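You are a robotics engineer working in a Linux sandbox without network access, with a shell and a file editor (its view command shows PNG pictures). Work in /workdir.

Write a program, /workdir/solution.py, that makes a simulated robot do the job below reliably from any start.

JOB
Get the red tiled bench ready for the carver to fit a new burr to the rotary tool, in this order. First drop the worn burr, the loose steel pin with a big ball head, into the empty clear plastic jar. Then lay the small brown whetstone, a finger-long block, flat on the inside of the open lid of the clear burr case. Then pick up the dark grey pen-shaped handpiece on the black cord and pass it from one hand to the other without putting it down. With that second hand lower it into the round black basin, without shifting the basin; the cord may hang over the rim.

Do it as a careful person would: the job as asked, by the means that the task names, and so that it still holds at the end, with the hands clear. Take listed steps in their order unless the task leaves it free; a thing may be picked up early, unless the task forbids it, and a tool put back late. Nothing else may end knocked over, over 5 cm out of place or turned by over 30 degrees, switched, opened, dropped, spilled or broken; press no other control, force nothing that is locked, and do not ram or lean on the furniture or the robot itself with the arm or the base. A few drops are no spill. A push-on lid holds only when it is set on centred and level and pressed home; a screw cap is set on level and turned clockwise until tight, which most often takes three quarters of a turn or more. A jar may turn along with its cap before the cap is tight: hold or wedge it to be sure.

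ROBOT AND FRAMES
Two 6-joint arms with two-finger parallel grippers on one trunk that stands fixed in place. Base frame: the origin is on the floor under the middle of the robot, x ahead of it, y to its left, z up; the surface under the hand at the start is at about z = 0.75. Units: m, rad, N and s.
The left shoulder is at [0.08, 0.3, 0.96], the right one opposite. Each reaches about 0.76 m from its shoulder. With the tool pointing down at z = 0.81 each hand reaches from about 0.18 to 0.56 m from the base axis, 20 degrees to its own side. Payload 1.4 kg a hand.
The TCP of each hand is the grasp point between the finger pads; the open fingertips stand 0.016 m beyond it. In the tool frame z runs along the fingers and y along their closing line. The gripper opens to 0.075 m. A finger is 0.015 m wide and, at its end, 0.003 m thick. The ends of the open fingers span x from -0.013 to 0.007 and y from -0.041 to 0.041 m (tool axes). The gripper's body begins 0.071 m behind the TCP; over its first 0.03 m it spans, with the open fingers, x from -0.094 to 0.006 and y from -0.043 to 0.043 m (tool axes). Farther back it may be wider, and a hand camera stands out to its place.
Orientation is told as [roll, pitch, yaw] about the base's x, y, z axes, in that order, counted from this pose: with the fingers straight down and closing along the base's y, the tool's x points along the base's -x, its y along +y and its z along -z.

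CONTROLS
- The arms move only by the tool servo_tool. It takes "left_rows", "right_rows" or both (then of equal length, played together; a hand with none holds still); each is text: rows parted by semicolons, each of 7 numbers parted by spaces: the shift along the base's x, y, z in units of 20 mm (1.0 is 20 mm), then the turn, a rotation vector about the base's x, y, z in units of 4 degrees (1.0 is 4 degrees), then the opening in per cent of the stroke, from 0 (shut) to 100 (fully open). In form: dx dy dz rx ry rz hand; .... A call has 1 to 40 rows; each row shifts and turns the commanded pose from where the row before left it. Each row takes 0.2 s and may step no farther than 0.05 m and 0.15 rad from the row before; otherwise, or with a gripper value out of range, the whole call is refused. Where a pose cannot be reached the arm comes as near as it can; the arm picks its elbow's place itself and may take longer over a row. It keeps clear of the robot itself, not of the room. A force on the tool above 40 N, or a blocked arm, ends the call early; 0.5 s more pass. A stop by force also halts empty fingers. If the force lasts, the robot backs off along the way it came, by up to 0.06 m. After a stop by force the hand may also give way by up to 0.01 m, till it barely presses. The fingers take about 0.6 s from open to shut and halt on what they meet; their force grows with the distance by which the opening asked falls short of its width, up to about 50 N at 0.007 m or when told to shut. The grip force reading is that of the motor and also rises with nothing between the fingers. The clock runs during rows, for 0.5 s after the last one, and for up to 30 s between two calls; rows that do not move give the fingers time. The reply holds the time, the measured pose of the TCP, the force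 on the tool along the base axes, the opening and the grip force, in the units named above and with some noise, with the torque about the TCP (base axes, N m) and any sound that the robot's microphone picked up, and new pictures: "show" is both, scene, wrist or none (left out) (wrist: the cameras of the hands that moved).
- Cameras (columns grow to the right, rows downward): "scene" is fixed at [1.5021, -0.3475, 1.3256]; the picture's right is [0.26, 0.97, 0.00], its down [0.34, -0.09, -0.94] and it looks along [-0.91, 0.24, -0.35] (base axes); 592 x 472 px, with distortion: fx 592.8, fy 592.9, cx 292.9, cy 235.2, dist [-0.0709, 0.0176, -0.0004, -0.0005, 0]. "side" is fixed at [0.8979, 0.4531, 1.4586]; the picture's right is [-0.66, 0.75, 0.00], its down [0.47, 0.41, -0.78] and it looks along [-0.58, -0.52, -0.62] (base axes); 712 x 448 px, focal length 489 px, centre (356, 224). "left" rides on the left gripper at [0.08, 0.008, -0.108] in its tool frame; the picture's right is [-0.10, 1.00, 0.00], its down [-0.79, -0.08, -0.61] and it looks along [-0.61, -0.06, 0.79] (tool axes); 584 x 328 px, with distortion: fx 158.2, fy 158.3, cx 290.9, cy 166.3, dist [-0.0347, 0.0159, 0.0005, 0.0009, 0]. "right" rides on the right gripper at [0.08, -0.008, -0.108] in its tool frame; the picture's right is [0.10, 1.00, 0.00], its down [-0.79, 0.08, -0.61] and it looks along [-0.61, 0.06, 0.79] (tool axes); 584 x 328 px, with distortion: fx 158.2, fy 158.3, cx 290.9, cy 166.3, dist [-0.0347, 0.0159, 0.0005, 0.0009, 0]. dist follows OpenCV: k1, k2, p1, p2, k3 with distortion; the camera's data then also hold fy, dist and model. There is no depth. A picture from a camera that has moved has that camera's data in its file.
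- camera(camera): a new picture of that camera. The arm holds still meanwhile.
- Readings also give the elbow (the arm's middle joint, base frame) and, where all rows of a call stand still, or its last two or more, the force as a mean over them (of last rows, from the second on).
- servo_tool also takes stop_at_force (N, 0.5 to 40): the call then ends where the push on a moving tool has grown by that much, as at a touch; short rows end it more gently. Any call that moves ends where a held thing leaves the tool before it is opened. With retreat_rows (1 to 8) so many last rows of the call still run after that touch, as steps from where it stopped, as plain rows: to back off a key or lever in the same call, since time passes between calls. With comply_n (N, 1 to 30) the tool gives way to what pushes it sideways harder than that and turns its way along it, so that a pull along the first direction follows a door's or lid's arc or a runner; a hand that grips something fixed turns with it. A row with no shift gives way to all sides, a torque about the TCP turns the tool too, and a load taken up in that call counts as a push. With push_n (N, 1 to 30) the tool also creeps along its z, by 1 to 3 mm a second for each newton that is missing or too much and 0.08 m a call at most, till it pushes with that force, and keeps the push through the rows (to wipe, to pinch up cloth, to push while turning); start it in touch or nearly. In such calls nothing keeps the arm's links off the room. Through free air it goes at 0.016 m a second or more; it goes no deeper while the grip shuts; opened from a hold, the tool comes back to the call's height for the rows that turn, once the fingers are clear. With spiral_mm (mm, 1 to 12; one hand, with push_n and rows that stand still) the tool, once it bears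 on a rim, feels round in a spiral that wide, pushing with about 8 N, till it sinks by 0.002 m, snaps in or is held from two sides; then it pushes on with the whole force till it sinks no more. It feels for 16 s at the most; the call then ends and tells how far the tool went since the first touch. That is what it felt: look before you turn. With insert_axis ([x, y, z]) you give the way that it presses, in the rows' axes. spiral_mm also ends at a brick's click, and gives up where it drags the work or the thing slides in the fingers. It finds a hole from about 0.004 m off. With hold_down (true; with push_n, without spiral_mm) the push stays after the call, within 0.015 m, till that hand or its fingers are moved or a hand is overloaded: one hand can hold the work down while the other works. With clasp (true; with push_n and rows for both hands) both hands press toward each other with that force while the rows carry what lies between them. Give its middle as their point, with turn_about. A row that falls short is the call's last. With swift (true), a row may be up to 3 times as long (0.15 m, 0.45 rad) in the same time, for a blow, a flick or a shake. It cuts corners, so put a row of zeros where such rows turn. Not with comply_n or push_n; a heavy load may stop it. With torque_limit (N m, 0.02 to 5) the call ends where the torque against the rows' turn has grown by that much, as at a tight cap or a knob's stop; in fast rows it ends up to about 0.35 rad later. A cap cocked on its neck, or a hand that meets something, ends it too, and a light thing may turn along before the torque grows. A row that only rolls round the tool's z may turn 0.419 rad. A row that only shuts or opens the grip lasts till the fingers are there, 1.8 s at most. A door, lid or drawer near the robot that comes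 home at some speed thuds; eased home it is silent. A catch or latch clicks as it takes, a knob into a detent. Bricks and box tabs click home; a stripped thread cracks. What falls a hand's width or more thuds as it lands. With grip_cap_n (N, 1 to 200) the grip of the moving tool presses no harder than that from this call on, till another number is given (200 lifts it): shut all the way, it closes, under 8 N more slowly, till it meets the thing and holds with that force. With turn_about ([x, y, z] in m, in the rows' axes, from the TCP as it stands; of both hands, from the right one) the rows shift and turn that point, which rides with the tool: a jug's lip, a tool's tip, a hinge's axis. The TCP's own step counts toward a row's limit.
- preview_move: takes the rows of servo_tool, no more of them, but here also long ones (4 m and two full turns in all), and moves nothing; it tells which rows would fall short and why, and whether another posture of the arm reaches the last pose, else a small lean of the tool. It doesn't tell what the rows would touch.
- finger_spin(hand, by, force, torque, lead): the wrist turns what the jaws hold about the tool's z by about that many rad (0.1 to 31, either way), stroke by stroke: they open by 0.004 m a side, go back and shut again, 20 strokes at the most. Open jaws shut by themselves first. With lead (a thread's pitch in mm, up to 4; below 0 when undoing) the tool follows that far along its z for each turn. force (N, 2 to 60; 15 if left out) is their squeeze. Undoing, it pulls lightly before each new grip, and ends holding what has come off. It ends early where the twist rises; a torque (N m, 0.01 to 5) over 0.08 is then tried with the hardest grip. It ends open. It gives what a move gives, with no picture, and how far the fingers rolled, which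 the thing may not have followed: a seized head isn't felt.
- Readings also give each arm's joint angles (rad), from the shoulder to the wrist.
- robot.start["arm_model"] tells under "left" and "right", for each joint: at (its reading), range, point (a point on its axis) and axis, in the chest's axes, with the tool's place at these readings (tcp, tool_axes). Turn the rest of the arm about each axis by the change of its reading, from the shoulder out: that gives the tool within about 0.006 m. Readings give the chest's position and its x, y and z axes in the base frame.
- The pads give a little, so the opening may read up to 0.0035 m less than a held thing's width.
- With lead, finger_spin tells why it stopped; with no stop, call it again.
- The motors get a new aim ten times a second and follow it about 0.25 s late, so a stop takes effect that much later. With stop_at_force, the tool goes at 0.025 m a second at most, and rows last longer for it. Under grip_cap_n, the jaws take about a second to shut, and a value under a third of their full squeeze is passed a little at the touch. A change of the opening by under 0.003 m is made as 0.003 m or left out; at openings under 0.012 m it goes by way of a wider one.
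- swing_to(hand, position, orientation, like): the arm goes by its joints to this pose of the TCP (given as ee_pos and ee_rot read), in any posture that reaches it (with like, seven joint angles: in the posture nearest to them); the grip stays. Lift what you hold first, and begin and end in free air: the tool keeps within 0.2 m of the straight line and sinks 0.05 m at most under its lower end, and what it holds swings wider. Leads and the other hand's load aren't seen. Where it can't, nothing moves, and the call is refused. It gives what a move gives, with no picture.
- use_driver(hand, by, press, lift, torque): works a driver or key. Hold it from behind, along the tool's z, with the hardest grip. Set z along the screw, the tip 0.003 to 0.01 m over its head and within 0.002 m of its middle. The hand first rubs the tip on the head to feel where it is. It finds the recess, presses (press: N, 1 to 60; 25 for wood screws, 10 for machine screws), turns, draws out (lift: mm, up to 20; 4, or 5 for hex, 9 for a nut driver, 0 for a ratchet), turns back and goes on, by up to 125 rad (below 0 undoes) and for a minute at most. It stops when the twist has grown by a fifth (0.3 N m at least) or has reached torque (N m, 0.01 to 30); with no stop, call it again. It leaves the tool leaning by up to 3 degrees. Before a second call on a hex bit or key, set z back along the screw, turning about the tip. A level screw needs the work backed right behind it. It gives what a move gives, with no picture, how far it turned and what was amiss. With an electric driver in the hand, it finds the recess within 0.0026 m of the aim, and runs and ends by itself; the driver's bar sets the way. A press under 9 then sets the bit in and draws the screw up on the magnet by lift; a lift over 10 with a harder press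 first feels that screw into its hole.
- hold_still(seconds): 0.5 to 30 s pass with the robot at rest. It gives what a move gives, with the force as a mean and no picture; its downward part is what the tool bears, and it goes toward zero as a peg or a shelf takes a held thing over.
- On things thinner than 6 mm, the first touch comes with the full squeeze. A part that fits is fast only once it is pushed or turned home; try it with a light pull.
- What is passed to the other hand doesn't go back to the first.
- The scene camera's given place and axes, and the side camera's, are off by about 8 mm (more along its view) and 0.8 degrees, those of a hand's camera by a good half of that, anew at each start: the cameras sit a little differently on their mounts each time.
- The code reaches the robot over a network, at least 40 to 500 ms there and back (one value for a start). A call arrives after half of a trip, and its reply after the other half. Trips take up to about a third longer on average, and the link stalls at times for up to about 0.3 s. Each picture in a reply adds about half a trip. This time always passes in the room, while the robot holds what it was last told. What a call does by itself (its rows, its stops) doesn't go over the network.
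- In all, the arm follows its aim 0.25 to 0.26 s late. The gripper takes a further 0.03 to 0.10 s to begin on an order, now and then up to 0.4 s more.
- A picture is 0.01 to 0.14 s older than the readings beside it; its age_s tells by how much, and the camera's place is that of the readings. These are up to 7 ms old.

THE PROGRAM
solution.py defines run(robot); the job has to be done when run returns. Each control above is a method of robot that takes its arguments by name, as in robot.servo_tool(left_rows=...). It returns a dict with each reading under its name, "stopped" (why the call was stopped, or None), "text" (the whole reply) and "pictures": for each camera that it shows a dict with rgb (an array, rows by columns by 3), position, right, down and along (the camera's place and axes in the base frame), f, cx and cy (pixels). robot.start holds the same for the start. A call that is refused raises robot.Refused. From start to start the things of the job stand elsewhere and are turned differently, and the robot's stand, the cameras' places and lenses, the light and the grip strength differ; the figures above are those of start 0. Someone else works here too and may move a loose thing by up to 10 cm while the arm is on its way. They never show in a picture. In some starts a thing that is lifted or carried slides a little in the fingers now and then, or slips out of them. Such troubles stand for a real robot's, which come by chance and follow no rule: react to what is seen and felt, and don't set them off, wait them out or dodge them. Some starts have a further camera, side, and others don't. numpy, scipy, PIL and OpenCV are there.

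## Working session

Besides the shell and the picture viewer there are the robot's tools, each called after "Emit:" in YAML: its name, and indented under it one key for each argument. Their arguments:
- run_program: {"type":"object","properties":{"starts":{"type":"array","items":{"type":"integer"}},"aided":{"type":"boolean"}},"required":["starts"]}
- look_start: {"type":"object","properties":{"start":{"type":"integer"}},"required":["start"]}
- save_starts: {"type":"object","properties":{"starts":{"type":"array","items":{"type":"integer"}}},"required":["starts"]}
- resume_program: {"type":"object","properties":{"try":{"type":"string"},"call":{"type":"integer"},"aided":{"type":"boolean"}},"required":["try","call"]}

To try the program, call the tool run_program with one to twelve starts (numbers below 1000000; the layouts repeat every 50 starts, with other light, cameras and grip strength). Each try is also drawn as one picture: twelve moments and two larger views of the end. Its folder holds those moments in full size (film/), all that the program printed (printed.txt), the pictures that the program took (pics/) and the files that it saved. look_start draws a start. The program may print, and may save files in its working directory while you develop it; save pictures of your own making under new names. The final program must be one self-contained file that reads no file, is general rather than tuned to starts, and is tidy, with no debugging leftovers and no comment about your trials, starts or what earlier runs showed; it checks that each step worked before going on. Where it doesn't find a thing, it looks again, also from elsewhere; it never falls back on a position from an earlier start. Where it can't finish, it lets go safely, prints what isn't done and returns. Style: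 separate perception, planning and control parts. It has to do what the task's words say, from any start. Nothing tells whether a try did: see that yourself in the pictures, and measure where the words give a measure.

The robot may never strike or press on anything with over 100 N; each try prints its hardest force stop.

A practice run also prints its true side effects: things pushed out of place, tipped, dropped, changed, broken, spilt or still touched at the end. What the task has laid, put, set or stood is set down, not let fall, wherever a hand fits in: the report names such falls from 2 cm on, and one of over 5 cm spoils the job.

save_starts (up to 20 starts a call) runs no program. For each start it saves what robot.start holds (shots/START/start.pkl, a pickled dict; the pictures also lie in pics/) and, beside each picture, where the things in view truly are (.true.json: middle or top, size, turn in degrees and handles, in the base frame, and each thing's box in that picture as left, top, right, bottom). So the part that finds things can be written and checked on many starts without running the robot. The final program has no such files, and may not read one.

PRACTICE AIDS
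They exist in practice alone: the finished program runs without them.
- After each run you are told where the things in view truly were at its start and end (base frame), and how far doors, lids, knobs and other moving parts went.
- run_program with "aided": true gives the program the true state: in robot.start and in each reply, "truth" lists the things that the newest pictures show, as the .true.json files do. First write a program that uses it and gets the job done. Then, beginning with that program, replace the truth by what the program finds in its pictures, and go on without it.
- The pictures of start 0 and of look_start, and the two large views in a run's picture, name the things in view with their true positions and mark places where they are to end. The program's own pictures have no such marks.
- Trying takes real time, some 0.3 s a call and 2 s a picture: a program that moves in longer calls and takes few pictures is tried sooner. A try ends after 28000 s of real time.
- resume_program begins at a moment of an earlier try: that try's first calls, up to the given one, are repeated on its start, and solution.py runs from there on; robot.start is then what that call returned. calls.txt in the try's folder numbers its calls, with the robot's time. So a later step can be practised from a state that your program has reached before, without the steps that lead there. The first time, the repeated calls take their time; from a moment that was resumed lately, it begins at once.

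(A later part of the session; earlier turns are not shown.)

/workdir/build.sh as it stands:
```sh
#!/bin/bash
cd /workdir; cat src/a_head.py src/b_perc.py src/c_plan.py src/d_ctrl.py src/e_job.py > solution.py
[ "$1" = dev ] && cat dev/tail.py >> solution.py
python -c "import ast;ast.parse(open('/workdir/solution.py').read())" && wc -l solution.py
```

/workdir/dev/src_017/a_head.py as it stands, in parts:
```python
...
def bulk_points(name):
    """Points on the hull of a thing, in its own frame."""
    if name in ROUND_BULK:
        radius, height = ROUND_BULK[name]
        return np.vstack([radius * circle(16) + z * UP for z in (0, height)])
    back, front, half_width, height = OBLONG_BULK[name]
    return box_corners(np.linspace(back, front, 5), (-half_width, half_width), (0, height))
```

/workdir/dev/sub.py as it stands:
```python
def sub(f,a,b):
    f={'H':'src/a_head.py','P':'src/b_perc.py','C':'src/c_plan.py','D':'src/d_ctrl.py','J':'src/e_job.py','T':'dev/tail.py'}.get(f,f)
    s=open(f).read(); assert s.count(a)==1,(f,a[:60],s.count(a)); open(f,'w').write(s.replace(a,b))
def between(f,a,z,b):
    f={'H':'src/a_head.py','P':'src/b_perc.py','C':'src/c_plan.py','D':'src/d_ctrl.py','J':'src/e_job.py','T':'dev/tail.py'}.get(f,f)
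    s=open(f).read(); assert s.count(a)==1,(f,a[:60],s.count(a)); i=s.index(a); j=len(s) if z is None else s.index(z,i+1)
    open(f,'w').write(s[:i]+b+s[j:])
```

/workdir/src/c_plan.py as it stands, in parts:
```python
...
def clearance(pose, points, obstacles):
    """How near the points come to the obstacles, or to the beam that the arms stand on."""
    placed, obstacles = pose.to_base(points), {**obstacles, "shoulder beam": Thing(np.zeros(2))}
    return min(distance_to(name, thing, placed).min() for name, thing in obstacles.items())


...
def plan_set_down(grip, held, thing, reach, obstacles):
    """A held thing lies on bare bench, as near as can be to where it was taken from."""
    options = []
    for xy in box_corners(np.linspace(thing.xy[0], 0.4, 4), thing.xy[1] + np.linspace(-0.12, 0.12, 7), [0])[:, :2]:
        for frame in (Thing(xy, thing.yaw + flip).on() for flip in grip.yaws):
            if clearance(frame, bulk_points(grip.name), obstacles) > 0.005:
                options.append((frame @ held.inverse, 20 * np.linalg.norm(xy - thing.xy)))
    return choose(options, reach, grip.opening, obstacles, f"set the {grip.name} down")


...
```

View /workdir/dev/g1.png

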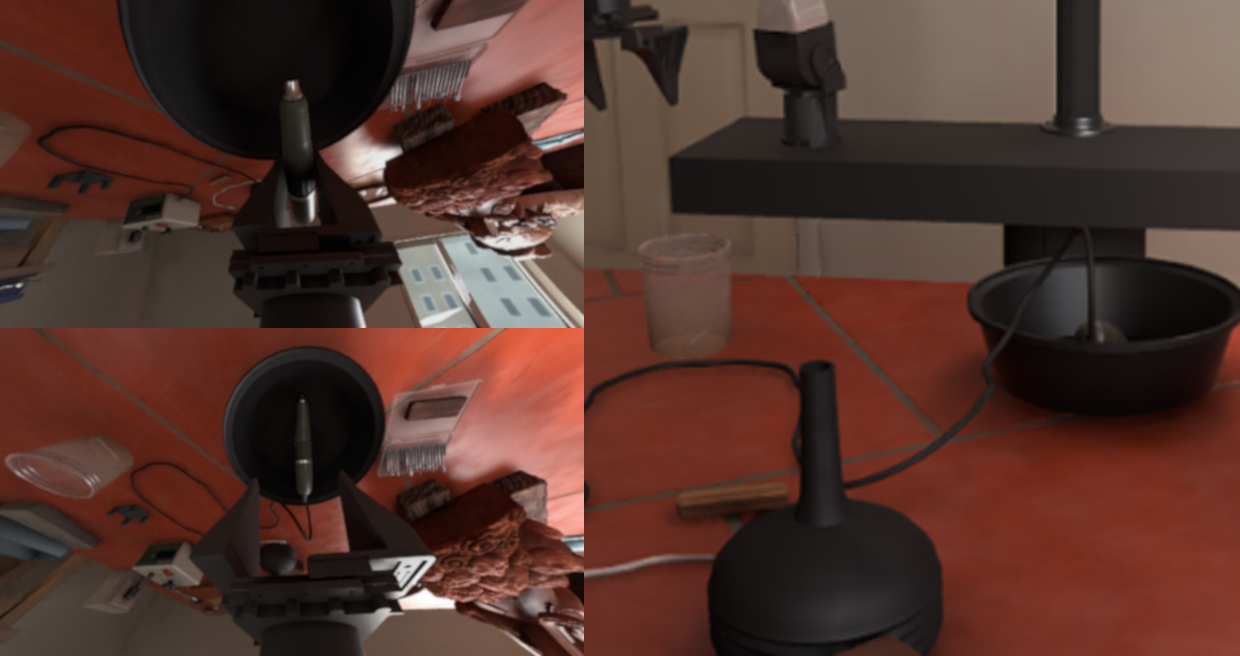

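```bash
cd /workdir; python - <<'E'
import sys; sys.path.insert(0,'dev')
from sub import *
sub('C','''            if clearance(frame, bulk_points(grip.name), obstacles) > 0.005:
                options.append((frame @ held.inverse, 20 * np.linalg.norm(xy - thing.xy)))
''','''            crowding = max(0.0, 0.04 - clearance(frame, bulk_points(grip.name), obstacles))
            options.append((frame @ held.inverse, 20 * np.linalg.norm(xy - thing.xy) + 100 * crowding))
''')
E
./build.sh dev
```

```text
1540 solution.py
```

Emit:
run_program:
  starts: [101,109,113,114,116,118,121,123,125,128,129,133]
  aided: true

```text
start 101: the program ran to its end; ended at 323 s after 161 calls; force stops 0; side effects: none; picture: runs/023_start101/film.png
truly, at the start (base frame, m): round burr middle [0.406, -0.12, 0.753], turned -90.0 degrees; plastic jar top [0.5, -0.3, 0.753], turned -90.0 degrees; small whetstone middle [0.344, 0.361, 0.757], turned -59.0 degrees; burr case lid top [0.513, 0.28, 0.754], turned -90.0 degrees; rotary handpiece middle [0.54, -0.16, 0.763], turned -90.0 degrees; black rubber basin top [0.52, 0.07, 0.754], turned -90.0 degrees; plastic jar middle [0.5, -0.3, 0.797], turned -90.0 degrees; burr case lid middle [0.513, 0.28, 0.753], turned to 180.0 degrees (shut 0.0, open 180.0); burr rack middle [0.58, 0.28, 0.762], turned to 38.7 degrees (shut 0.0, open 75.0); flame burr middle [0.59, 0.306, 0.77], turned -90.0 degrees; needle burr middle [0.593, 0.289, 0.772], turned -90.0 degrees; ball burr middle [0.589, 0.294, 0.769], turned -90.0 degrees; drum burr middle [0.59, 0.3, 0.77], turned -90.0 degrees; cone burr middle [0.59, 0.283, 0.77], turned -90.0 degrees; flame burr middle [0.59, 0.277, 0.77], turned -90.0 degrees; cone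 burr middle [0.593, 0.312, 0.772], turned -90.0 degrees
truly, at the end (base frame, m): plastic jar top [0.5, -0.3, 0.753], turned -90.0 degrees; small whetstone middle [0.51, 0.283, 0.761], turned -88.0 degrees; burr case lid top [0.512, 0.28, 0.754], turned -90.0 degrees; rotary handpiece middle [0.521, 0.067, 0.784], turned 4.0 degrees; black rubber basin top [0.52, 0.07, 0.754], turned -90.0 degrees; glue bottle middle [0.45, 0.5, 0.799], turned -90.0 degrees; plastic jar middle [0.5, -0.3, 0.797], turned -90.0 degrees; burr case lid middle [0.512, 0.28, 0.753], turned to 180.0 degrees (shut 0.0, open 180.0); needle burr middle [0.59, 0.318, 0.771], turned -90.0 degrees; drum burr middle [0.592, 0.329, 0.772], turned -90.0 degrees; ball burr middle [0.59, 0.324, 0.771], turned -90.0 degrees; flame burr middle [0.589, 0.306, 0.77], turned -90.0 degrees; cone burr middle [0.592, 0.312, 0.772], turned -90.0 degrees; drum burr middle [0.589, 0.3, 0.77], turned -90.0 degrees; burr rack middle [0.579, 0.28, 0.762], turned to 38.6 degrees (shut 0.0, open 75.0); ball burr middle [0.588, 0.295, 0.769], turned -90.0 degrees
truly, parts that move: burr case lid turns from 0 (shut) to 180 (open) degrees: 180 at the start, 180 to 180 on the way, 180 at the end; burr rack turns from 0 (shut) to 75 (open) degrees: 38.7 at the start, 38.6 to 38.7 on the way, 38.6 at the end; collet ring turns from 0 (shut) to 60 (open) degrees: 0 at the start, 0 to 0 on the way, 0 at the end; power switch turns from -14 (shut) to 14 (open) degrees: -14 at the start, -14 to -14 on the way, -14 at the end; direction switch slides from 0 (shut) to 16 (open) mm: 0 at the start, 0 to 0 on the way, 0 at the end; burr case lid turns from 0 (shut) to 180 (open) degrees: 180 at the start, 180 to 180 on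 the way, 180 at the end; burr case lid turns from 0 (shut) to 180 (open) degrees: 180 at the start, 180 to 180 on the way, 180 at the end
Done.

start 109: the program ran to its end; ended at 270 s after 162 calls; force stops 0; side effects: none; picture: runs/023_start109/film.png
truly, at the start (base frame, m): round burr middle [0.456, -0.12, 0.753], turned -90.0 degrees; plastic jar top [0.55, -0.3, 0.753], turned -90.0 degrees; small whetstone middle [0.477, 0.367, 0.757], turned -77.0 degrees; burr case lid top [0.563, 0.28, 0.754], turned -90.0 degrees; rotary handpiece middle [0.59, -0.16, 0.763], turned -90.0 degrees; black rubber basin top [0.57, 0.07, 0.754], turned -90.0 degrees; plastic jar middle [0.55, -0.3, 0.797], turned -90.0 degrees; collet ring middle [0.591, -0.16, 0.763], turned to 0.0 degrees (shut 0.0, open 60.0); handpiece rest middle [0.71, -0.4, 0.765], turned -90.0 degrees; handpiece cord middle [0.746, -0.237, 0.757]; black rubber basin middle [0.57, 0.07, 0.786], turned -90.0 degrees
truly, at the end (base frame, m): round burr middle [0.544, -0.3, 0.757], turned -91.0 degrees; plastic jar top [0.549, -0.3, 0.753], turned -90.0 degrees; small whetstone middle [0.56, 0.282, 0.761], turned 94.0 degrees; burr case lid top [0.562, 0.28, 0.754], turned -90.0 degrees; rotary handpiece middle [0.576, 0.069, 0.785], turned 12.0 degrees; black rubber basin top [0.57, 0.07, 0.754], turned -90.0 degrees; glue bottle middle [0.5, 0.5, 0.799], turned -90.0 degrees; marking scriber middle [0.43, 0.583, 0.759], turned -90.0 degrees; plastic jar middle [0.549, -0.3, 0.797], turned -90.0 degrees; burr case lid middle [0.561, 0.28, 0.753], turned to 180.0 degrees (shut 0.0, open 180.0); needle burr middle [0.64, 0.318, 0.771], turned -90.0 degrees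; drum burr middle [0.642, 0.329, 0.772], turned -90.0 degrees; ball burr middle [0.64, 0.324, 0.771], turned -90.0 degrees; flame burr middle [0.639, 0.306, 0.77], turned -90.0 degrees; cone burr middle [0.642, 0.312, 0.772], turned -90.0 degrees; burr rack middle [0.628, 0.28, 0.762], turned to 38.6 degrees (shut 0.0, open 75.0)
truly, parts that move: collet ring turns from 0 (shut) to 60 (open) degrees: 0 at the start, 0 to 0 on the way, -0 at the end; power switch turns from -14 (shut) to 14 (open) degrees: -14 at the start, -14 to -14 on the way, -14 at the end; direction switch slides from 0 (shut) to 16 (open) mm: 0 at the start, 0 to 0 on the way, 0 at the end; burr case lid turns from 0 (shut) to 180 (open) degrees: 180 at the start, 180 to 180 on the way, 180 at the end; burr rack turns from 0 (shut) to 75 (open) degrees: 38.7 at the start, 38.6 to 38.7 on the way, 38.6 at the end; burr case lid turns from 0 (shut) to 180 (open) degrees: 180 at the start, 180 to 180 on the way, 180 at the end; burr case lid turns from 0 (shut) to 180 (open) degrees: 180 at the start, 180 to 180 on the way, 180 at the end
Done.

start 113: the program ran to its end; ended at 238 s after 157 calls; force stops 0; side effects: none; picture: runs/023_start113/film.png
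truly, at the start (base frame, m): round burr middle [0.356, -0.12, 0.753], turned -90.0 degrees; plastic jar top [0.45, -0.3, 0.753], turned -90.0 degrees; small whetstone middle [0.294, 0.199, 0.757], turned -172.0 degrees; burr case lid top [0.463, 0.28, 0.754], turned -90.0 degrees; rotary handpiece middle [0.49, -0.16, 0.763], turned -90.0 degrees; black rubber basin top [0.47, 0.07, 0.754], turned -90.0 degrees; plastic jar middle [0.45, -0.3, 0.797], turned -90.0 degrees; collet ring middle [0.491, -0.16, 0.763], turned to 0.0 degrees (shut 0.0, open 60.0); handpiece rest middle [0.61, -0.4, 0.765], turned -90.0 degrees; handpiece cord middle [0.646, -0.237, 0.757]; black rubber basin middle [0.47, 0.07, 0.786], turned -90.0 degrees; burr case lid middle [0.463, 0.28, 0.753], turned to 180.0 degrees (shut 0.0, open 180.0); pale stick offcut middle [0.736, -0.158, 0.756], turned -68.0 degrees; power switch middle [0.787, -0.366, 0.842], turned to -14.0 degrees (shut -14.0, open 14.0); needle burr middle [0.543, 0.231, 0.772], turned -90.0 degrees; ball burr middle [0.542, 0.237, 0.771], turned -90.0 degrees
truly, at the end (base frame, m): round burr middle [0.445, -0.302, 0.757], turned -91.0 degrees; plastic jar top [0.45, -0.3, 0.753], turned -90.0 degrees; small whetstone middle [0.461, 0.279, 0.761], turned 89.0 degrees; burr case lid top [0.464, 0.28, 0.754], turned -90.0 degrees; rotary handpiece middle [0.477, 0.071, 0.785], turned 26.0 degrees; black rubber basin top [0.47, 0.07, 0.754], turned -90.0 degrees; glue bottle middle [0.4, 0.5, 0.799], turned -90.0 degrees; plastic jar middle [0.45, -0.3, 0.797], turned -90.0 degrees; marking scriber middle [0.33, 0.583, 0.759], turned -90.0 degrees; burr case lid middle [0.464, 0.28, 0.753], turned to 180.0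 degrees (shut 0.0, open 180.0); drum burr middle [0.545, 0.33, 0.772], turned -90.0 degrees; needle burr middle [0.543, 0.318, 0.771], turned -90.0 degrees; ball burr middle [0.543, 0.324, 0.771], turned -90.0 degrees; cone burr middle [0.545, 0.312, 0.772], turned -90.0 degrees; flame burr middle [0.542, 0.306, 0.77], turned -90.0 degrees; drum burr middle [0.541, 0.301, 0.77], turned -90.0 degrees
truly, parts that move: collet ring turns from 0 (shut) to 60 (open) degrees: 0 at the start, 0 to 0 on the way, -0 at the end; burr case lid turns from 0 (shut) to 180 (open) degrees: 180 at the start, 180 to 180 on the way, 180 at the end; power switch turns from -14 (shut) to 14 (open) degrees: -14 at the start, -14 to -14 on the way, -14 at the end; speed dial turns from 0 (shut) to 270 (open) degrees: 0 at the start, 0 to 0 on the way, 0 at the end; direction switch slides from 0 (shut) to 16 (open) mm: 0 at the start, 0 to 0 on the way, 0 at the end; burr rack turns from 0 (shut) to 75 (open) degrees: 38.7 at the start, 38.6 to 38.7 on the way, 38.6 at the end; burr case lid turns from 0 (shut) to 180 (open) degrees: 180 at the start, 180 to 180 on the way, 180 at the end; burr case lid turns from 0 (shut) to 180 (open) degrees: 180 at the start, 180 to 180 on the way, 180 at the end
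Done.

start 114: the program ran to its end; ended at 294 s after 165 calls; force stops 0; side effects: none; picture: runs/023_start114/film.png
truly, at the start (base frame, m): round burr middle [0.356, -0.17, 0.753], turned -90.0 degrees; plastic jar top [0.45, -0.35, 0.753], turned -90.0 degrees; small whetstone middle [0.266, 0.208, 0.757], turned 164.0 degrees; burr case lid top [0.463, 0.23, 0.754], turned -90.0 degrees; rotary handpiece middle [0.49, -0.21, 0.763], turned -90.0 degrees; black rubber basin top [0.47, 0.02, 0.754], turned -90.0 degrees; plastic jar middle [0.45, -0.35, 0.797], turned -90.0 degrees; burr case lid middle [0.463, 0.23, 0.753], turned to 180.0 degrees (shut 0.0, open 180.0); collet ring middle [0.491, -0.21, 0.763], turned to 0.0 degrees (shut 0.0, open 60.0); glue bottle middle [0.4, 0.45, 0.799], turned -90.0 degrees; needle burr middle [0.541, 0.268, 0.771], turned -90.0 degrees; ball burr middle [0.541, 0.274, 0.771], turned -90.0 degrees; drum burr middle [0.543, 0.279, 0.772], turned -90.0 degrees; flame burr middle [0.54, 0.256, 0.77], turned -90.0 degrees; cone burr middle [0.543, 0.262, 0.772], turned -90.0 degrees; drum burr middle [0.54, 0.25, 0.77], turned -90.0 degrees
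truly, at the end (base frame, m): round burr middle [0.444, -0.354, 0.757], turned -96.0 degrees; plastic jar top [0.449, -0.35, 0.753], turned -90.0 degrees; small whetstone middle [0.462, 0.234, 0.761], turned 93.0 degrees; burr case lid top [0.462, 0.23, 0.754], turned -90.0 degrees; rotary handpiece middle [0.478, 0.021, 0.786], turned -13.0 degrees; black rubber basin top [0.47, 0.02, 0.754], turned -90.0 degrees; glue bottle middle [0.4, 0.45, 0.799], turned -90.0 degrees; plastic jar middle [0.449, -0.35, 0.797], turned -90.0 degrees; marking scriber middle [0.33, 0.533, 0.759], turned -90.0 degrees; burr case lid middle [0.461, 0.23, 0.753], turned to 180.0 degrees (shut 0.0, open 180.0); drum burr middle [0.542, 0.28, 0.772], turned -89.0 degrees; ball burr middle [0.54, 0.274, 0.771], turned -89.0 degrees; needle burr middle [0.54, 0.268, 0.771], turned -89.0 degrees; cone burr middle [0.542, 0.262, 0.772], turned -89.0 degrees; flame burr middle [0.539, 0.256, 0.77], turned -89.0 degrees; drum burr middle [0.538, 0.251, 0.77], turned -89.0 degrees
truly, parts that move: burr case lid turns from 0 (shut) to 180 (open) degrees: 180 at the start, 180 to 180 on the way, 180 at the end; collet ring turns from 0 (shut) to 60 (open) degrees: 0 at the start, 0 to 0.1 on the way, 0 at the end; burr rack turns from 0 (shut) to 75 (open) degrees: 38.7 at the start, 38.1 to 38.7 on the way, 38.1 at the end; power switch turns from -14 (shut) to 14 (open) degrees: -14 at the start, -14 to -14 on the way, -14 at the end; burr case lid turns from 0 (shut) to 180 (open) degrees: 180 at the start, 180 to 180 on the way, 180 at the end; burr case lid turns from 0 (shut) to 180 (open) degrees: 180 at the start, 180 to 180 on the way, 180 at the end; direction switch slides from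 0 (shut) to 16 (open) mm: 0 at the start, 0 to 0 on the way, 0 at the end
Done.

start 116: the program ran to its end; ended at 286 s after 161 calls; force stops 0; side effects: none; picture: runs/023_start116/film.png
truly, at the start (base frame, m): round burr middle [0.356, -0.07, 0.753], turned -90.0 degrees; plastic jar top [0.45, -0.25, 0.753], turned -90.0 degrees; small whetstone middle [0.312, 0.343, 0.757], turned -163.0 degrees; burr case lid top [0.463, 0.33, 0.754], turned -90.0 degrees; rotary handpiece middle [0.49, -0.11, 0.763], turned -90.0 degrees; black rubber basin top [0.47, 0.12, 0.754], turned -90.0 degrees; plastic jar middle [0.45, -0.25, 0.797], turned -90.0 degrees; collet ring middle [0.491, -0.11, 0.763], turned to 0.0 degrees (shut 0.0, open 60.0); handpiece rest middle [0.61, -0.35, 0.765], turned -90.0 degrees; handpiece cord middle [0.646, -0.187, 0.757]; black rubber basin middle [0.47, 0.12, 0.786], turned -90.0 degrees; large whetstone middle [0.63, -0.58, 0.764], turned -10.0 degrees; power switch middle [0.787, -0.316, 0.842], turned to -14.0 degrees (shut -14.0, open 14.0); direction switch middle [0.786, -0.368, 0.845], slid to 0.0 (shut 0.0, open 0.016); burr case lid middle [0.463, 0.33, 0.753], turned to 180.0 degrees (shut 0.0, open 180.0); pale stick offcut middle [0.736, -0.108, 0.756], turned -68.0 degrees
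truly, at the end (base frame, m): round burr middle [0.456, -0.263, 0.757], turned 119.0 degrees; plastic jar top [0.45, -0.25, 0.753], turned -90.0 degrees; small whetstone middle [0.461, 0.331, 0.761], turned 90.0 degrees; burr case lid top [0.462, 0.33, 0.754], turned -90.0 degrees; rotary handpiece middle [0.474, 0.122, 0.785], turned 19.0 degrees; black rubber basin top [0.47, 0.12, 0.754], turned -90.0 degrees; glue bottle middle [0.4, 0.55, 0.799], turned -90.0 degrees; burr case lid middle [0.462, 0.33, 0.753], turned to 180.0 degrees (shut 0.0, open 180.0); plastic jar middle [0.45, -0.25, 0.797], turned -90.0 degrees; marking scriber middle [0.33, 0.633, 0.759], turned -90.0 degrees; needle burr middle [0.54, 0.368, 0.771], turned -90.0 degrees; ball burr middle [0.54, 0.374, 0.771], turned -90.0 degrees; drum burr middle [0.542, 0.379, 0.772], turned -90.0 degrees; flame burr middle [0.539, 0.356, 0.77], turned -90.0 degrees; cone burr middle [0.542, 0.362, 0.772], turned -90.0 degrees; drum burr middle [0.539, 0.35, 0.77], turned -90.0 degrees
truly, parts that move: collet ring turns from 0 (shut) to 60 (open) degrees: 0 at the start, 0 to 0 on the way, -0 at the end; power switch turns from -14 (shut) to 14 (open) degrees: -14 at the start, -14 to -14 on the way, -14 at the end; direction switch slides from 0 (shut) to 16 (open) mm: 0 at the start, 0 to 0 on the way, 0 at the end; burr case lid turns from 0 (shut) to 180 (open) degrees: 180 at the start, 180 to 180 on the way, 180 at the end; speed dial turns from 0 (shut) to 270 (open) degrees: 0 at the start, 0 to 0 on the way, 0 at the end; burr rack turns from 0 (shut) to 75 (open) degrees: 38.7 at the start, 38.6 to 38.7 on the way, 38.6 at the end; burr case lid turns from 0 (shut) to 180 (open) degrees: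 180 at the start, 180 to 180 on the way, 180 at the end
Done.

start 118: the program ran to its end; ended at 376 s after 235 calls; force stops 0; side effects: none; picture: runs/023_start118/film.png
truly, at the start (base frame, m): round burr middle [0.456, -0.12, 0.753], turned -90.0 degrees; plastic jar top [0.55, -0.3, 0.753], turned -90.0 degrees; small whetstone middle [0.357, 0.127, 0.757], turned 76.0 degrees; burr case lid top [0.563, 0.28, 0.754], turned -90.0 degrees; rotary handpiece middle [0.59, -0.16, 0.763], turned -90.0 degrees; black rubber basin top [0.57, 0.07, 0.754], turned -90.0 degrees; plastic jar middle [0.55, -0.3, 0.797], turned -90.0 degrees; black rubber basin middle [0.57, 0.07, 0.786], turned -90.0 degrees; burr case lid middle [0.563, 0.28, 0.753], turned to 180.0 degrees (shut 0.0, open 180.0)
truly, at the end (base frame, m): round burr middle [0.543, -0.301, 0.757], turned -85.0 degrees; plastic jar top [0.546, -0.301, 0.753], turned -90.0 degrees; small whetstone middle [0.56, 0.281, 0.761], turned 92.0 degrees; burr case lid top [0.563, 0.28, 0.754], turned -90.0 degrees; rotary handpiece middle [0.574, 0.07, 0.785], turned 22.0 degrees; black rubber basin top [0.57, 0.07, 0.754], turned -90.0 degrees; glue bottle middle [0.5, 0.5, 0.799], turned -90.0 degrees; marking scriber middle [0.43, 0.583, 0.759], turned -90.0 degrees; plastic jar middle [0.546, -0.301, 0.797], turned -90.0 degrees; burr case lid middle [0.563, 0.28, 0.753], turned to 180.0 degrees (shut 0.0, open 180.0); needle burr middle [0.641, 0.318, 0.771], turned -90.0 degrees; drum burr middle [0.644, 0.329, 0.772], turned -90.0 degrees; ball burr middle [0.641, 0.323, 0.771], turned -90.0 degrees; flame burr middle [0.641, 0.306, 0.77], turned -90.0 degrees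; cone burr middle [0.644, 0.312, 0.772], turned -90.0 degrees; burr rack middle [0.63, 0.28, 0.762], turned to 38.6 degrees (shut 0.0, open 75.0)
truly, parts that move: burr case lid turns from 0 (shut) to 180 (open) degrees: 180 at the start, 180 to 180 on the way, 180 at the end; collet ring turns from 0 (shut) to 60 (open) degrees: 0 at the start, 0 to 0 on the way, -0 at the end; power switch turns from -14 (shut) to 14 (open) degrees: -14 at the start, -14 to -14 on the way, -14 at the end; direction switch slides from 0 (shut) to 16 (open) mm: 0 at the start, 0 to 0 on the way, 0 at the end; burr rack turns from 0 (shut) to 75 (open) degrees: 38.7 at the start, 38.6 to 38.7 on the way, 38.6 at the end
Setback in laying the whetstone on the lid: the left arm stopped: stopped in row 9 (left hand): the held thing left the tool; the commanded pose is now the measured one.
Setback in laying the whetstone on the lid: the left arm stopped: stopped in row 6 (left hand): the held thing left the tool; the commanded pose is now the measured one.
Done.

start 121: the program ran to its end; ended at 257 s after 152 calls; force stops 0; side effects: none; picture: runs/023_start121/film.png
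truly, at the start (base frame, m): round burr middle [0.406, -0.12, 0.753], turned -90.0 degrees; plastic jar top [0.5, -0.3, 0.753], turned -90.0 degrees; small whetstone middle [0.329, 0.11, 0.757], turned 61.0 degrees; burr case lid top [0.513, 0.28, 0.754], turned -90.0 degrees; rotary handpiece middle [0.54, -0.16, 0.763], turned -90.0 degrees; black rubber basin top [0.52, 0.07, 0.754], turned -90.0 degrees; burr case lid middle [0.513, 0.28, 0.753], turned to 180.0 degrees (shut 0.0, open 180.0); plastic jar middle [0.5, -0.3, 0.797], turned -90.0 degrees; black rubber basin middle [0.52, 0.07, 0.786], turned -90.0 degrees; glue bottle middle [0.45, 0.5, 0.799], turned -90.0 degrees; burr rack middle [0.58, 0.28, 0.762], turned to 38.7 degrees (shut 0.0, open 75.0); drum burr middle [0.589, 0.242, 0.769], turned -90.0 degrees; flame burr middle [0.593, 0.248, 0.772], turned -90.0 degrees; ball burr middle [0.592, 0.236, 0.771], turned -90.0 degrees; drum burr middle [0.593, 0.271, 0.772], turned -90.0 degrees; ball burr middle [0.589, 0.294, 0.769], turned -90.0 degrees
truly, at the end (base frame, m): round burr middle [0.495, -0.302, 0.757], turned -85.0 degrees; plastic jar top [0.5, -0.3, 0.753], turned -90.0 degrees; small whetstone middle [0.511, 0.279, 0.761], turned 88.0 degrees; burr case lid top [0.513, 0.28, 0.754], turned -90.0 degrees; rotary handpiece middle [0.525, 0.072, 0.785], turned 20.0 degrees; black rubber basin top [0.52, 0.07, 0.754], turned -90.0 degrees; glue bottle middle [0.45, 0.5, 0.799], turned -90.0 degrees; marking scriber middle [0.38, 0.583, 0.759], turned -90.0 degrees; plastic jar middle [0.5, -0.3, 0.797], turned -90.0 degrees; burr case lid middle [0.513, 0.28, 0.753], turned to 180.0 degrees (shut 0.0, open 180.0); drum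 burr middle [0.593, 0.329, 0.772], turned -90.0 degrees; ball burr middle [0.591, 0.323, 0.771], turned -90.0 degrees; flame burr middle [0.59, 0.306, 0.77], turned -90.0 degrees; cone burr middle [0.593, 0.312, 0.772], turned -90.0 degrees; drum burr middle [0.59, 0.3, 0.769], turned -90.0 degrees; burr rack middle [0.58, 0.28, 0.762], turned to 38.1 degrees (shut 0.0, open 75.0)
truly, parts that move: burr case lid turns from 0 (shut) to 180 (open) degrees: 180 at the start, 180 to 180 on the way, 180 at the end; burr rack turns from 0 (shut) to 75 (open) degrees: 38.7 at the start, 38.1 to 38.7 on the way, 38.1 at the end; collet ring turns from 0 (shut) to 60 (open) degrees: 0 at the start, 0 to 0 on the way, -0 at the end; power switch turns from -14 (shut) to 14 (open) degrees: -14 at the start, -14 to -14 on the way, -14 at the end; direction switch slides from 0 (shut) to 16 (open) mm: 0 at the start, 0 to 0 on the way, 0 at the end; burr case lid turns from 0 (shut) to 180 (open) degrees: 180 at the start, 180 to 180 on the way, 180 at the end
Done.

start 123: the program ran to its end; ended at 269 s after 162 calls; force stops 0; side effects: none; picture: runs/023_start123/film.png
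truly, at the start (base frame, m): round burr middle [0.456, -0.12, 0.753], turned -90.0 degrees; plastic jar top [0.55, -0.3, 0.753], turned -90.0 degrees; small whetstone middle [0.475, 0.26, 0.757], turned -92.0 degrees; burr case lid top [0.563, 0.28, 0.754], turned -90.0 degrees; rotary handpiece middle [0.59, -0.16, 0.763], turned -90.0 degrees; black rubber basin top [0.57, 0.07, 0.754], turned -90.0 degrees; plastic jar middle [0.55, -0.3, 0.797], turned -90.0 degrees; collet ring middle [0.591, -0.16, 0.763], turned to 0.0 degrees (shut 0.0, open 60.0); handpiece rest middle [0.71, -0.4, 0.765], turned -90.0 degrees; handpiece cord middle [0.746, -0.237, 0.757]; black rubber basin middle [0.57, 0.07, 0.786], turned -90.0 degrees
truly, at the end (base frame, m): round burr middle [0.544, -0.302, 0.757], turned -88.0 degrees; plastic jar top [0.55, -0.3, 0.753], turned -90.0 degrees; small whetstone middle [0.56, 0.282, 0.761], turned -88.0 degrees; burr case lid top [0.562, 0.28, 0.754], turned -90.0 degrees; rotary handpiece middle [0.57, 0.073, 0.784], turned -1.0 degrees; black rubber basin top [0.57, 0.07, 0.754], turned -90.0 degrees; glue bottle middle [0.5, 0.5, 0.799], turned -90.0 degrees; marking scriber middle [0.43, 0.583, 0.759], turned -90.0 degrees; plastic jar middle [0.55, -0.3, 0.797], turned -90.0 degrees; burr case lid middle [0.562, 0.28, 0.753], turned to 180.0 degrees (shut 0.0, open 180.0); needle burr middle [0.64, 0.318, 0.771], turned -90.0 degrees; drum burr middle [0.642, 0.329, 0.772], turned -90.0 degrees; ball burr middle [0.64, 0.324, 0.771], turned -90.0 degrees; flame burr middle [0.639, 0.306, 0.77], turned -90.0 degrees; cone burr middle [0.642, 0.312, 0.772], turned -90.0 degrees; burr rack middle [0.629, 0.28, 0.762], turned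 to 38.6 degrees (shut 0.0, open 75.0)
truly, parts that move: collet ring turns from 0 (shut) to 60 (open) degrees: 0 at the start, 0 to 0 on the way, 0 at the end; power switch turns from -14 (shut) to 14 (open) degrees: -14 at the start, -14 to -14 on the way, -14 at the end; burr case lid turns from 0 (shut) to 180 (open) degrees: 180 at the start, 180 to 180 on the way, 180 at the end; burr rack turns from 0 (shut) to 75 (open) degrees: 38.7 at the start, 38.6 to 38.7 on the way, 38.6 at the end; direction switch slides from 0 (shut) to 16 (open) mm: 0 at the start, 0 to 0 on the way, 0 at the end; burr case lid turns from 0 (shut) to 180 (open) degrees: 180 at the start, 180 to 180 on the way, 180 at the end; burr case lid turns from 0 (shut) to 180 (open) degrees: 180 at the start, 180 to 180 on the way, 180 at the end
Done.

start 125: the program ran to its end; ended at 246 s after 153 calls; force stops 0; side effects: none; picture: runs/023_start125/film.png
truly, at the start (base frame, m): round burr middle [0.356, -0.12, 0.753], turned -90.0 degrees; plastic jar top [0.45, -0.3, 0.753], turned -90.0 degrees; small whetstone middle [0.354, 0.35, 0.757], turned -130.0 degrees; burr case lid top [0.463, 0.28, 0.754], turned -90.0 degrees; rotary handpiece middle [0.49, -0.16, 0.763], turned -90.0 degrees; black rubber basin top [0.47, 0.07, 0.754], turned -90.0 degrees; plastic jar middle [0.45, -0.3, 0.797], turned -90.0 degrees; burr case lid middle [0.463, 0.28, 0.753], turned to 180.0 degrees (shut 0.0, open 180.0); burr rack middle [0.53, 0.28, 0.762], turned to 38.7 degrees (shut 0.0, open 75.0); flame burr middle [0.54, 0.306, 0.77], turned -90.0 degrees; needle burr middle [0.543, 0.289, 0.772], turned -90.0 degrees; drum burr middle [0.54, 0.3,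 0.77], turned -90.0 degrees; flame burr middle [0.54, 0.277, 0.77], turned -90.0 degrees; cone burr middle [0.543, 0.312, 0.772], turned -90.0 degrees; ball burr middle [0.541, 0.324, 0.771], turned -90.0 degrees; drum burr middle [0.543, 0.271, 0.772], turned -90.0 degrees
truly, at the end (base frame, m): round burr middle [0.445, -0.302, 0.757], turned -89.0 degrees; plastic jar top [0.45, -0.3, 0.753], turned -90.0 degrees; small whetstone middle [0.461, 0.278, 0.761], turned 89.0 degrees; burr case lid top [0.465, 0.28, 0.754], turned -90.0 degrees; rotary handpiece middle [0.474, 0.073, 0.785], turned 10.0 degrees; black rubber basin top [0.47, 0.07, 0.754], turned -90.0 degrees; glue bottle middle [0.4, 0.5, 0.799], turned -90.0 degrees; plastic jar middle [0.45, -0.3, 0.797], turned -90.0 degrees; marking scriber middle [0.33, 0.583, 0.759], turned -90.0 degrees; burr case lid middle [0.465, 0.28, 0.753], turned to 180.0 degrees (shut 0.0, open 180.0); drum burr middle [0.546, 0.329, 0.772], turned -90.0 degrees; needle burr middle [0.543, 0.317, 0.771], turned -90.0 degrees; ball burr middle [0.543, 0.323, 0.771], turned -90.0 degrees; cone burr middle [0.546, 0.312, 0.772], turned -90.0 degrees; flame burr middle [0.543, 0.306, 0.77], turned -90.0 degrees; drum burr middle [0.542, 0.3, 0.77], turned -90.0 degrees
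truly, parts that move: burr case lid turns from 0 (shut) to 180 (open) degrees: 180 at the start, 180 to 180 on the way, 180 at the end; burr rack turns from 0 (shut) to 75 (open) degrees: 38.7 at the start, 38.6 to 38.7 on the way, 38.6 at the end; collet ring turns from 0 (shut) to 60 (open) degrees: 0 at the start, 0 to 0 on the way, 0 at the end; burr case lid turns from 0 (shut) to 180 (open) degrees: 180 at the start, 180 to 180 on the way, 180 at the end; burr case lid turns from 0 (shut) to 180 (open) degrees: 180 at the start, 180 to 180 on the way, 180 at the end; power switch turns from -14 (shut) to 14 (open) degrees: -14 at the start, -14 to -14 on the way, -14 at the end; direction switch slides from 0 (shut) to 16 (open) mm: 0 at the start, 0 to 0 on the way, 0 at the end; speed dial turns from 0 (shut) to 270 (open) degrees: 0 at the start, 0 to 0 on the way, 0 at the end
Done.

start 128: the program ran to its end; ended at 259 s after 168 calls; force stops 0; side effects: none; picture: runs/023_start128/film.png
truly, at the start (base frame, m): round burr middle [0.406, -0.12, 0.753], turned -90.0 degrees; plastic jar top [0.5, -0.3, 0.753], turned -90.0 degrees; small whetstone middle [0.401, 0.342, 0.757], turned -48.0 degrees; burr case lid top [0.513, 0.28, 0.754], turned -90.0 degrees; rotary handpiece middle [0.54, -0.16, 0.763], turned -90.0 degrees; black rubber basin top [0.52, 0.07, 0.754], turned -90.0 degrees; plastic jar middle [0.5, -0.3, 0.797], turned -90.0 degrees; collet ring middle [0.541, -0.16, 0.763], turned to 0.0 degrees (shut 0.0, open 60.0); handpiece rest middle [0.66, -0.4, 0.765], turned -90.0 degrees; handpiece cord middle [0.696, -0.237, 0.757]; black rubber basin middle [0.52, 0.07, 0.786], turned -90.0 degrees;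 burr case lid middle [0.513, 0.28, 0.753], turned to 180.0 degrees (shut 0.0, open 180.0); pale stick offcut middle [0.786, -0.158, 0.756], turned -68.0 degrees; needle burr middle [0.593, 0.231, 0.772], turned -90.0 degrees; ball burr middle [0.592, 0.237, 0.771], turned -90.0 degrees; flame burr middle [0.593, 0.248, 0.772], turned -90.0 degrees
truly, at the end (base frame, m): round burr middle [0.496, -0.302, 0.757], turned 117.0 degrees; plastic jar top [0.5, -0.3, 0.753], turned -90.0 degrees; small whetstone middle [0.511, 0.276, 0.761], turned -95.0 degrees; burr case lid top [0.513, 0.28, 0.754], turned -90.0 degrees; rotary handpiece middle [0.528, 0.071, 0.785], turned 33.0 degrees; black rubber basin top [0.52, 0.07, 0.754], turned -90.0 degrees; glue bottle middle [0.45, 0.5, 0.799], turned -90.0 degrees; plastic jar middle [0.5, -0.3, 0.797], turned -90.0 degrees; marking scriber middle [0.38, 0.583, 0.759], turned -90.0 degrees; burr case lid middle [0.513, 0.28, 0.753], turned to 180.0 degrees (shut 0.0, open 180.0); needle burr middle [0.591, 0.318, 0.77], turned -90.0 degrees; drum burr middle [0.594, 0.329, 0.772], turned -90.0 degrees; ball burr middle [0.592, 0.323, 0.77], turned -90.0 degrees; flame burr middle [0.591, 0.306, 0.77], turned -90.0 degrees; cone burr middle [0.594, 0.312, 0.772], turned -90.0 degrees; drum burr middle [0.59, 0.3, 0.769], turned -90.0 degrees
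truly, parts that move: collet ring turns from 0 (shut) to 60 (open) degrees: 0 at the start, 0 to 0 on the way, 0 at the end; burr case lid turns from 0 (shut) to 180 (open) degrees: 180 at the start, 180 to 180 on the way, 180 at the end; burr rack turns from 0 (shut) to 75 (open) degrees: 38.7 at the start, 37.5 to 38.7 on the way, 37.5 at the end; power switch turns from -14 (shut) to 14 (open) degrees: -14 at the start, -14 to -14 on the way, -14 at the end; speed dial turns from 0 (shut) to 270 (open) degrees: 0 at the start, 0 to 0 on the way, 0 at the end; direction switch slides from 0 (shut) to 16 (open) mm: 0 at the start, 0 to 0 on the way, 0 at the end
Done.

start 129: the program ran to its end; ended at 308 s after 160 calls; force stops 0; side effects: none; picture: runs/023_start129/film.png
truly, at the start (base frame, m): round burr middle [0.356, -0.17, 0.753], turned -90.0 degrees; plastic jar top [0.45, -0.35, 0.753], turned -90.0 degrees; small whetstone middle [0.327, 0.268, 0.757], turned 108.0 degrees; burr case lid top [0.463, 0.23, 0.754], turned -90.0 degrees; rotary handpiece middle [0.49, -0.21, 0.763], turned -90.0 degrees; black rubber basin top [0.47, 0.02, 0.754], turned -90.0 degrees; glue bottle middle [0.4, 0.45, 0.799], turned -90.0 degrees; burr case lid middle [0.463, 0.23, 0.753], turned to 180.0 degrees (shut 0.0, open 180.0); drum burr middle [0.543, 0.279, 0.772], turned -90.0 degrees; burr rack middle [0.53, 0.23, 0.762], turned to 38.7 degrees (shut 0.0, open 75.0); drum burr middle [0.543, 0.221, 0.772], turned -90.0 degrees; flame burr middle [0.543, 0.198, 0.772], turned -90.0 degrees; drum burr middle [0.539, 0.192, 0.769], turned -90.0 degrees; ball burr middle [0.542, 0.186, 0.771], turned -90.0 degrees; burr case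 middle [0.54, 0.23, 0.756], turned -90.0 degrees; needle burr middle [0.543, 0.181, 0.772], turned -90.0 degrees
truly, at the end (base frame, m): round burr middle [0.443, -0.348, 0.757], turned 30.0 degrees; plastic jar top [0.449, -0.35, 0.753], turned -90.0 degrees; small whetstone middle [0.463, 0.222, 0.761], turned 91.0 degrees; burr case lid top [0.463, 0.23, 0.754], turned -90.0 degrees; rotary handpiece middle [0.473, 0.022, 0.785], turned 30.0 degrees; black rubber basin top [0.47, 0.02, 0.754], turned -90.0 degrees; glue bottle middle [0.4, 0.45, 0.799], turned -90.0 degrees; plastic jar middle [0.449, -0.35, 0.797], turned -90.0 degrees; marking scriber middle [0.33, 0.533, 0.759], turned -90.0 degrees; burr case lid middle [0.463, 0.23, 0.753], turned to 180.0 degrees (shut 0.0, open 180.0); drum burr middle [0.543, 0.279, 0.772], turned -90.0 degrees; ball burr middle [0.541, 0.273, 0.771], turned -90.0 degrees; needle burr middle [0.541, 0.268, 0.771], turned -90.0 degrees; cone burr middle [0.543, 0.262, 0.772], turned -90.0 degrees; flame burr middle [0.54, 0.256, 0.77], turned -90.0 degrees; drum burr middle [0.54, 0.25, 0.77], turned -90.0 degrees
truly, parts that move: burr case lid turns from 0 (shut) to 180 (open) degrees: 180 at the start, 180 to 180 on the way, 180 at the end; burr rack turns from 0 (shut) to 75 (open) degrees: 38.7 at the start, 38.6 to 38.7 on the way, 38.6 at the end; collet ring turns from 0 (shut) to 60 (open) degrees: 0 at the start, 0 to 0 on the way, 0 at the end; power switch turns from -14 (shut) to 14 (open) degrees: -14 at the start, -14 to -14 on the way, -14 at the end; direction switch slides from 0 (shut) to 16 (open) mm: 0 at the start, 0 to 0 on the way, 0 at the end
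Done.

start 133: the program ran to its end; ended at 301 s after 155 calls; force stops 0; side effects: none; picture: runs/023_start133/film.png
truly, at the start (base frame, m): round burr middle [0.356, -0.17, 0.753], turned -90.0 degrees; plastic jar top [0.45, -0.35, 0.753], turned -90.0 degrees; small whetstone middle [0.269, 0.319, 0.757], turned -148.0 degrees; burr case lid top [0.463, 0.23, 0.754], turned -90.0 degrees; rotary handpiece middle [0.49, -0.21, 0.763], turned -90.0 degrees; black rubber basin top [0.47, 0.02, 0.754], turned -90.0 degrees; glue bottle middle [0.4, 0.45, 0.799], turned -90.0 degrees; burr case lid middle [0.463, 0.23, 0.753], turned to 180.0 degrees (shut 0.0, open 180.0); plastic jar middle [0.45, -0.35, 0.797], turned -90.0 degrees; burr rack middle [0.53, 0.23, 0.762], turned to 38.7 degrees (shut 0.0, open 75.0); drum burr middle [0.543, 0.221, 0.772], turned -90.0 degrees; flame burr middle [0.543, 0.198, 0.772], turned -90.0 degrees; ball burr middle [0.542, 0.186, 0.771], turned -90.0 degrees; burr case middle [0.54, 0.23, 0.756], turned -90.0 degrees; needle burr middle [0.543, 0.181, 0.772], turned -90.0 degrees; marking scriber middle [0.33, 0.533, 0.759], turned -90.0 degrees
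truly, at the end (base frame, m): round burr middle [0.445, -0.351, 0.757], turned -89.0 degrees; plastic jar top [0.45, -0.35, 0.753], turned -90.0 degrees; small whetstone middle [0.461, 0.233, 0.761], turned 93.0 degrees; burr case lid top [0.465, 0.23, 0.754], turned -90.0 degrees; rotary handpiece middle [0.473, 0.019, 0.785], turned 13.0 degrees; black rubber basin top [0.47, 0.02, 0.754], turned -90.0 degrees; glue bottle middle [0.4, 0.45, 0.799], turned -90.0 degrees; plastic jar middle [0.45, -0.35, 0.797], turned -90.0 degrees; marking scriber middle [0.33, 0.533, 0.759], turned -90.0 degrees; burr case lid middle [0.465, 0.23, 0.753], turned to 180.0 degrees (shut 0.0, open 180.0); drum burr middle [0.546, 0.28, 0.772], turned -90.0 degrees; ball burr middle [0.544, 0.274, 0.771], turned -90.0 degrees; needle burr middle [0.543, 0.268, 0.771], turned -91.0 degrees; cone burr middle [0.546, 0.262, 0.772], turned -91.0 degrees; flame burr middle [0.543, 0.256, 0.77], turned -90.0 degrees; drum burr middle [0.542, 0.251, 0.77], turned -90.0 degrees
truly, parts that move: burr case lid turns from 0 (shut) to 180 (open) degrees: 180 at the start, 180 to 180 on the way, 180 at the end; burr rack turns from 0 (shut) to 75 (open) degrees: 38.7 at the start, 38.6 to 38.7 on the way, 38.6 at the end; collet ring turns from 0 (shut) to 60 (open) degrees: 0 at the start, 0 to 0.1 on the way, -0 at the end; power switch turns from -14 (shut) to 14 (open) degrees: -14 at the start, -14 to -14 on the way, -14 at the end; direction switch slides from 0 (shut) to 16 (open) mm: 0 at the start, 0 to 0 on the way, 0 at the end; burr case lid turns from 0 (shut) to 180 (open) degrees: 180 at the start, 180 to 180 on the way, 180 at the end
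Done.
```

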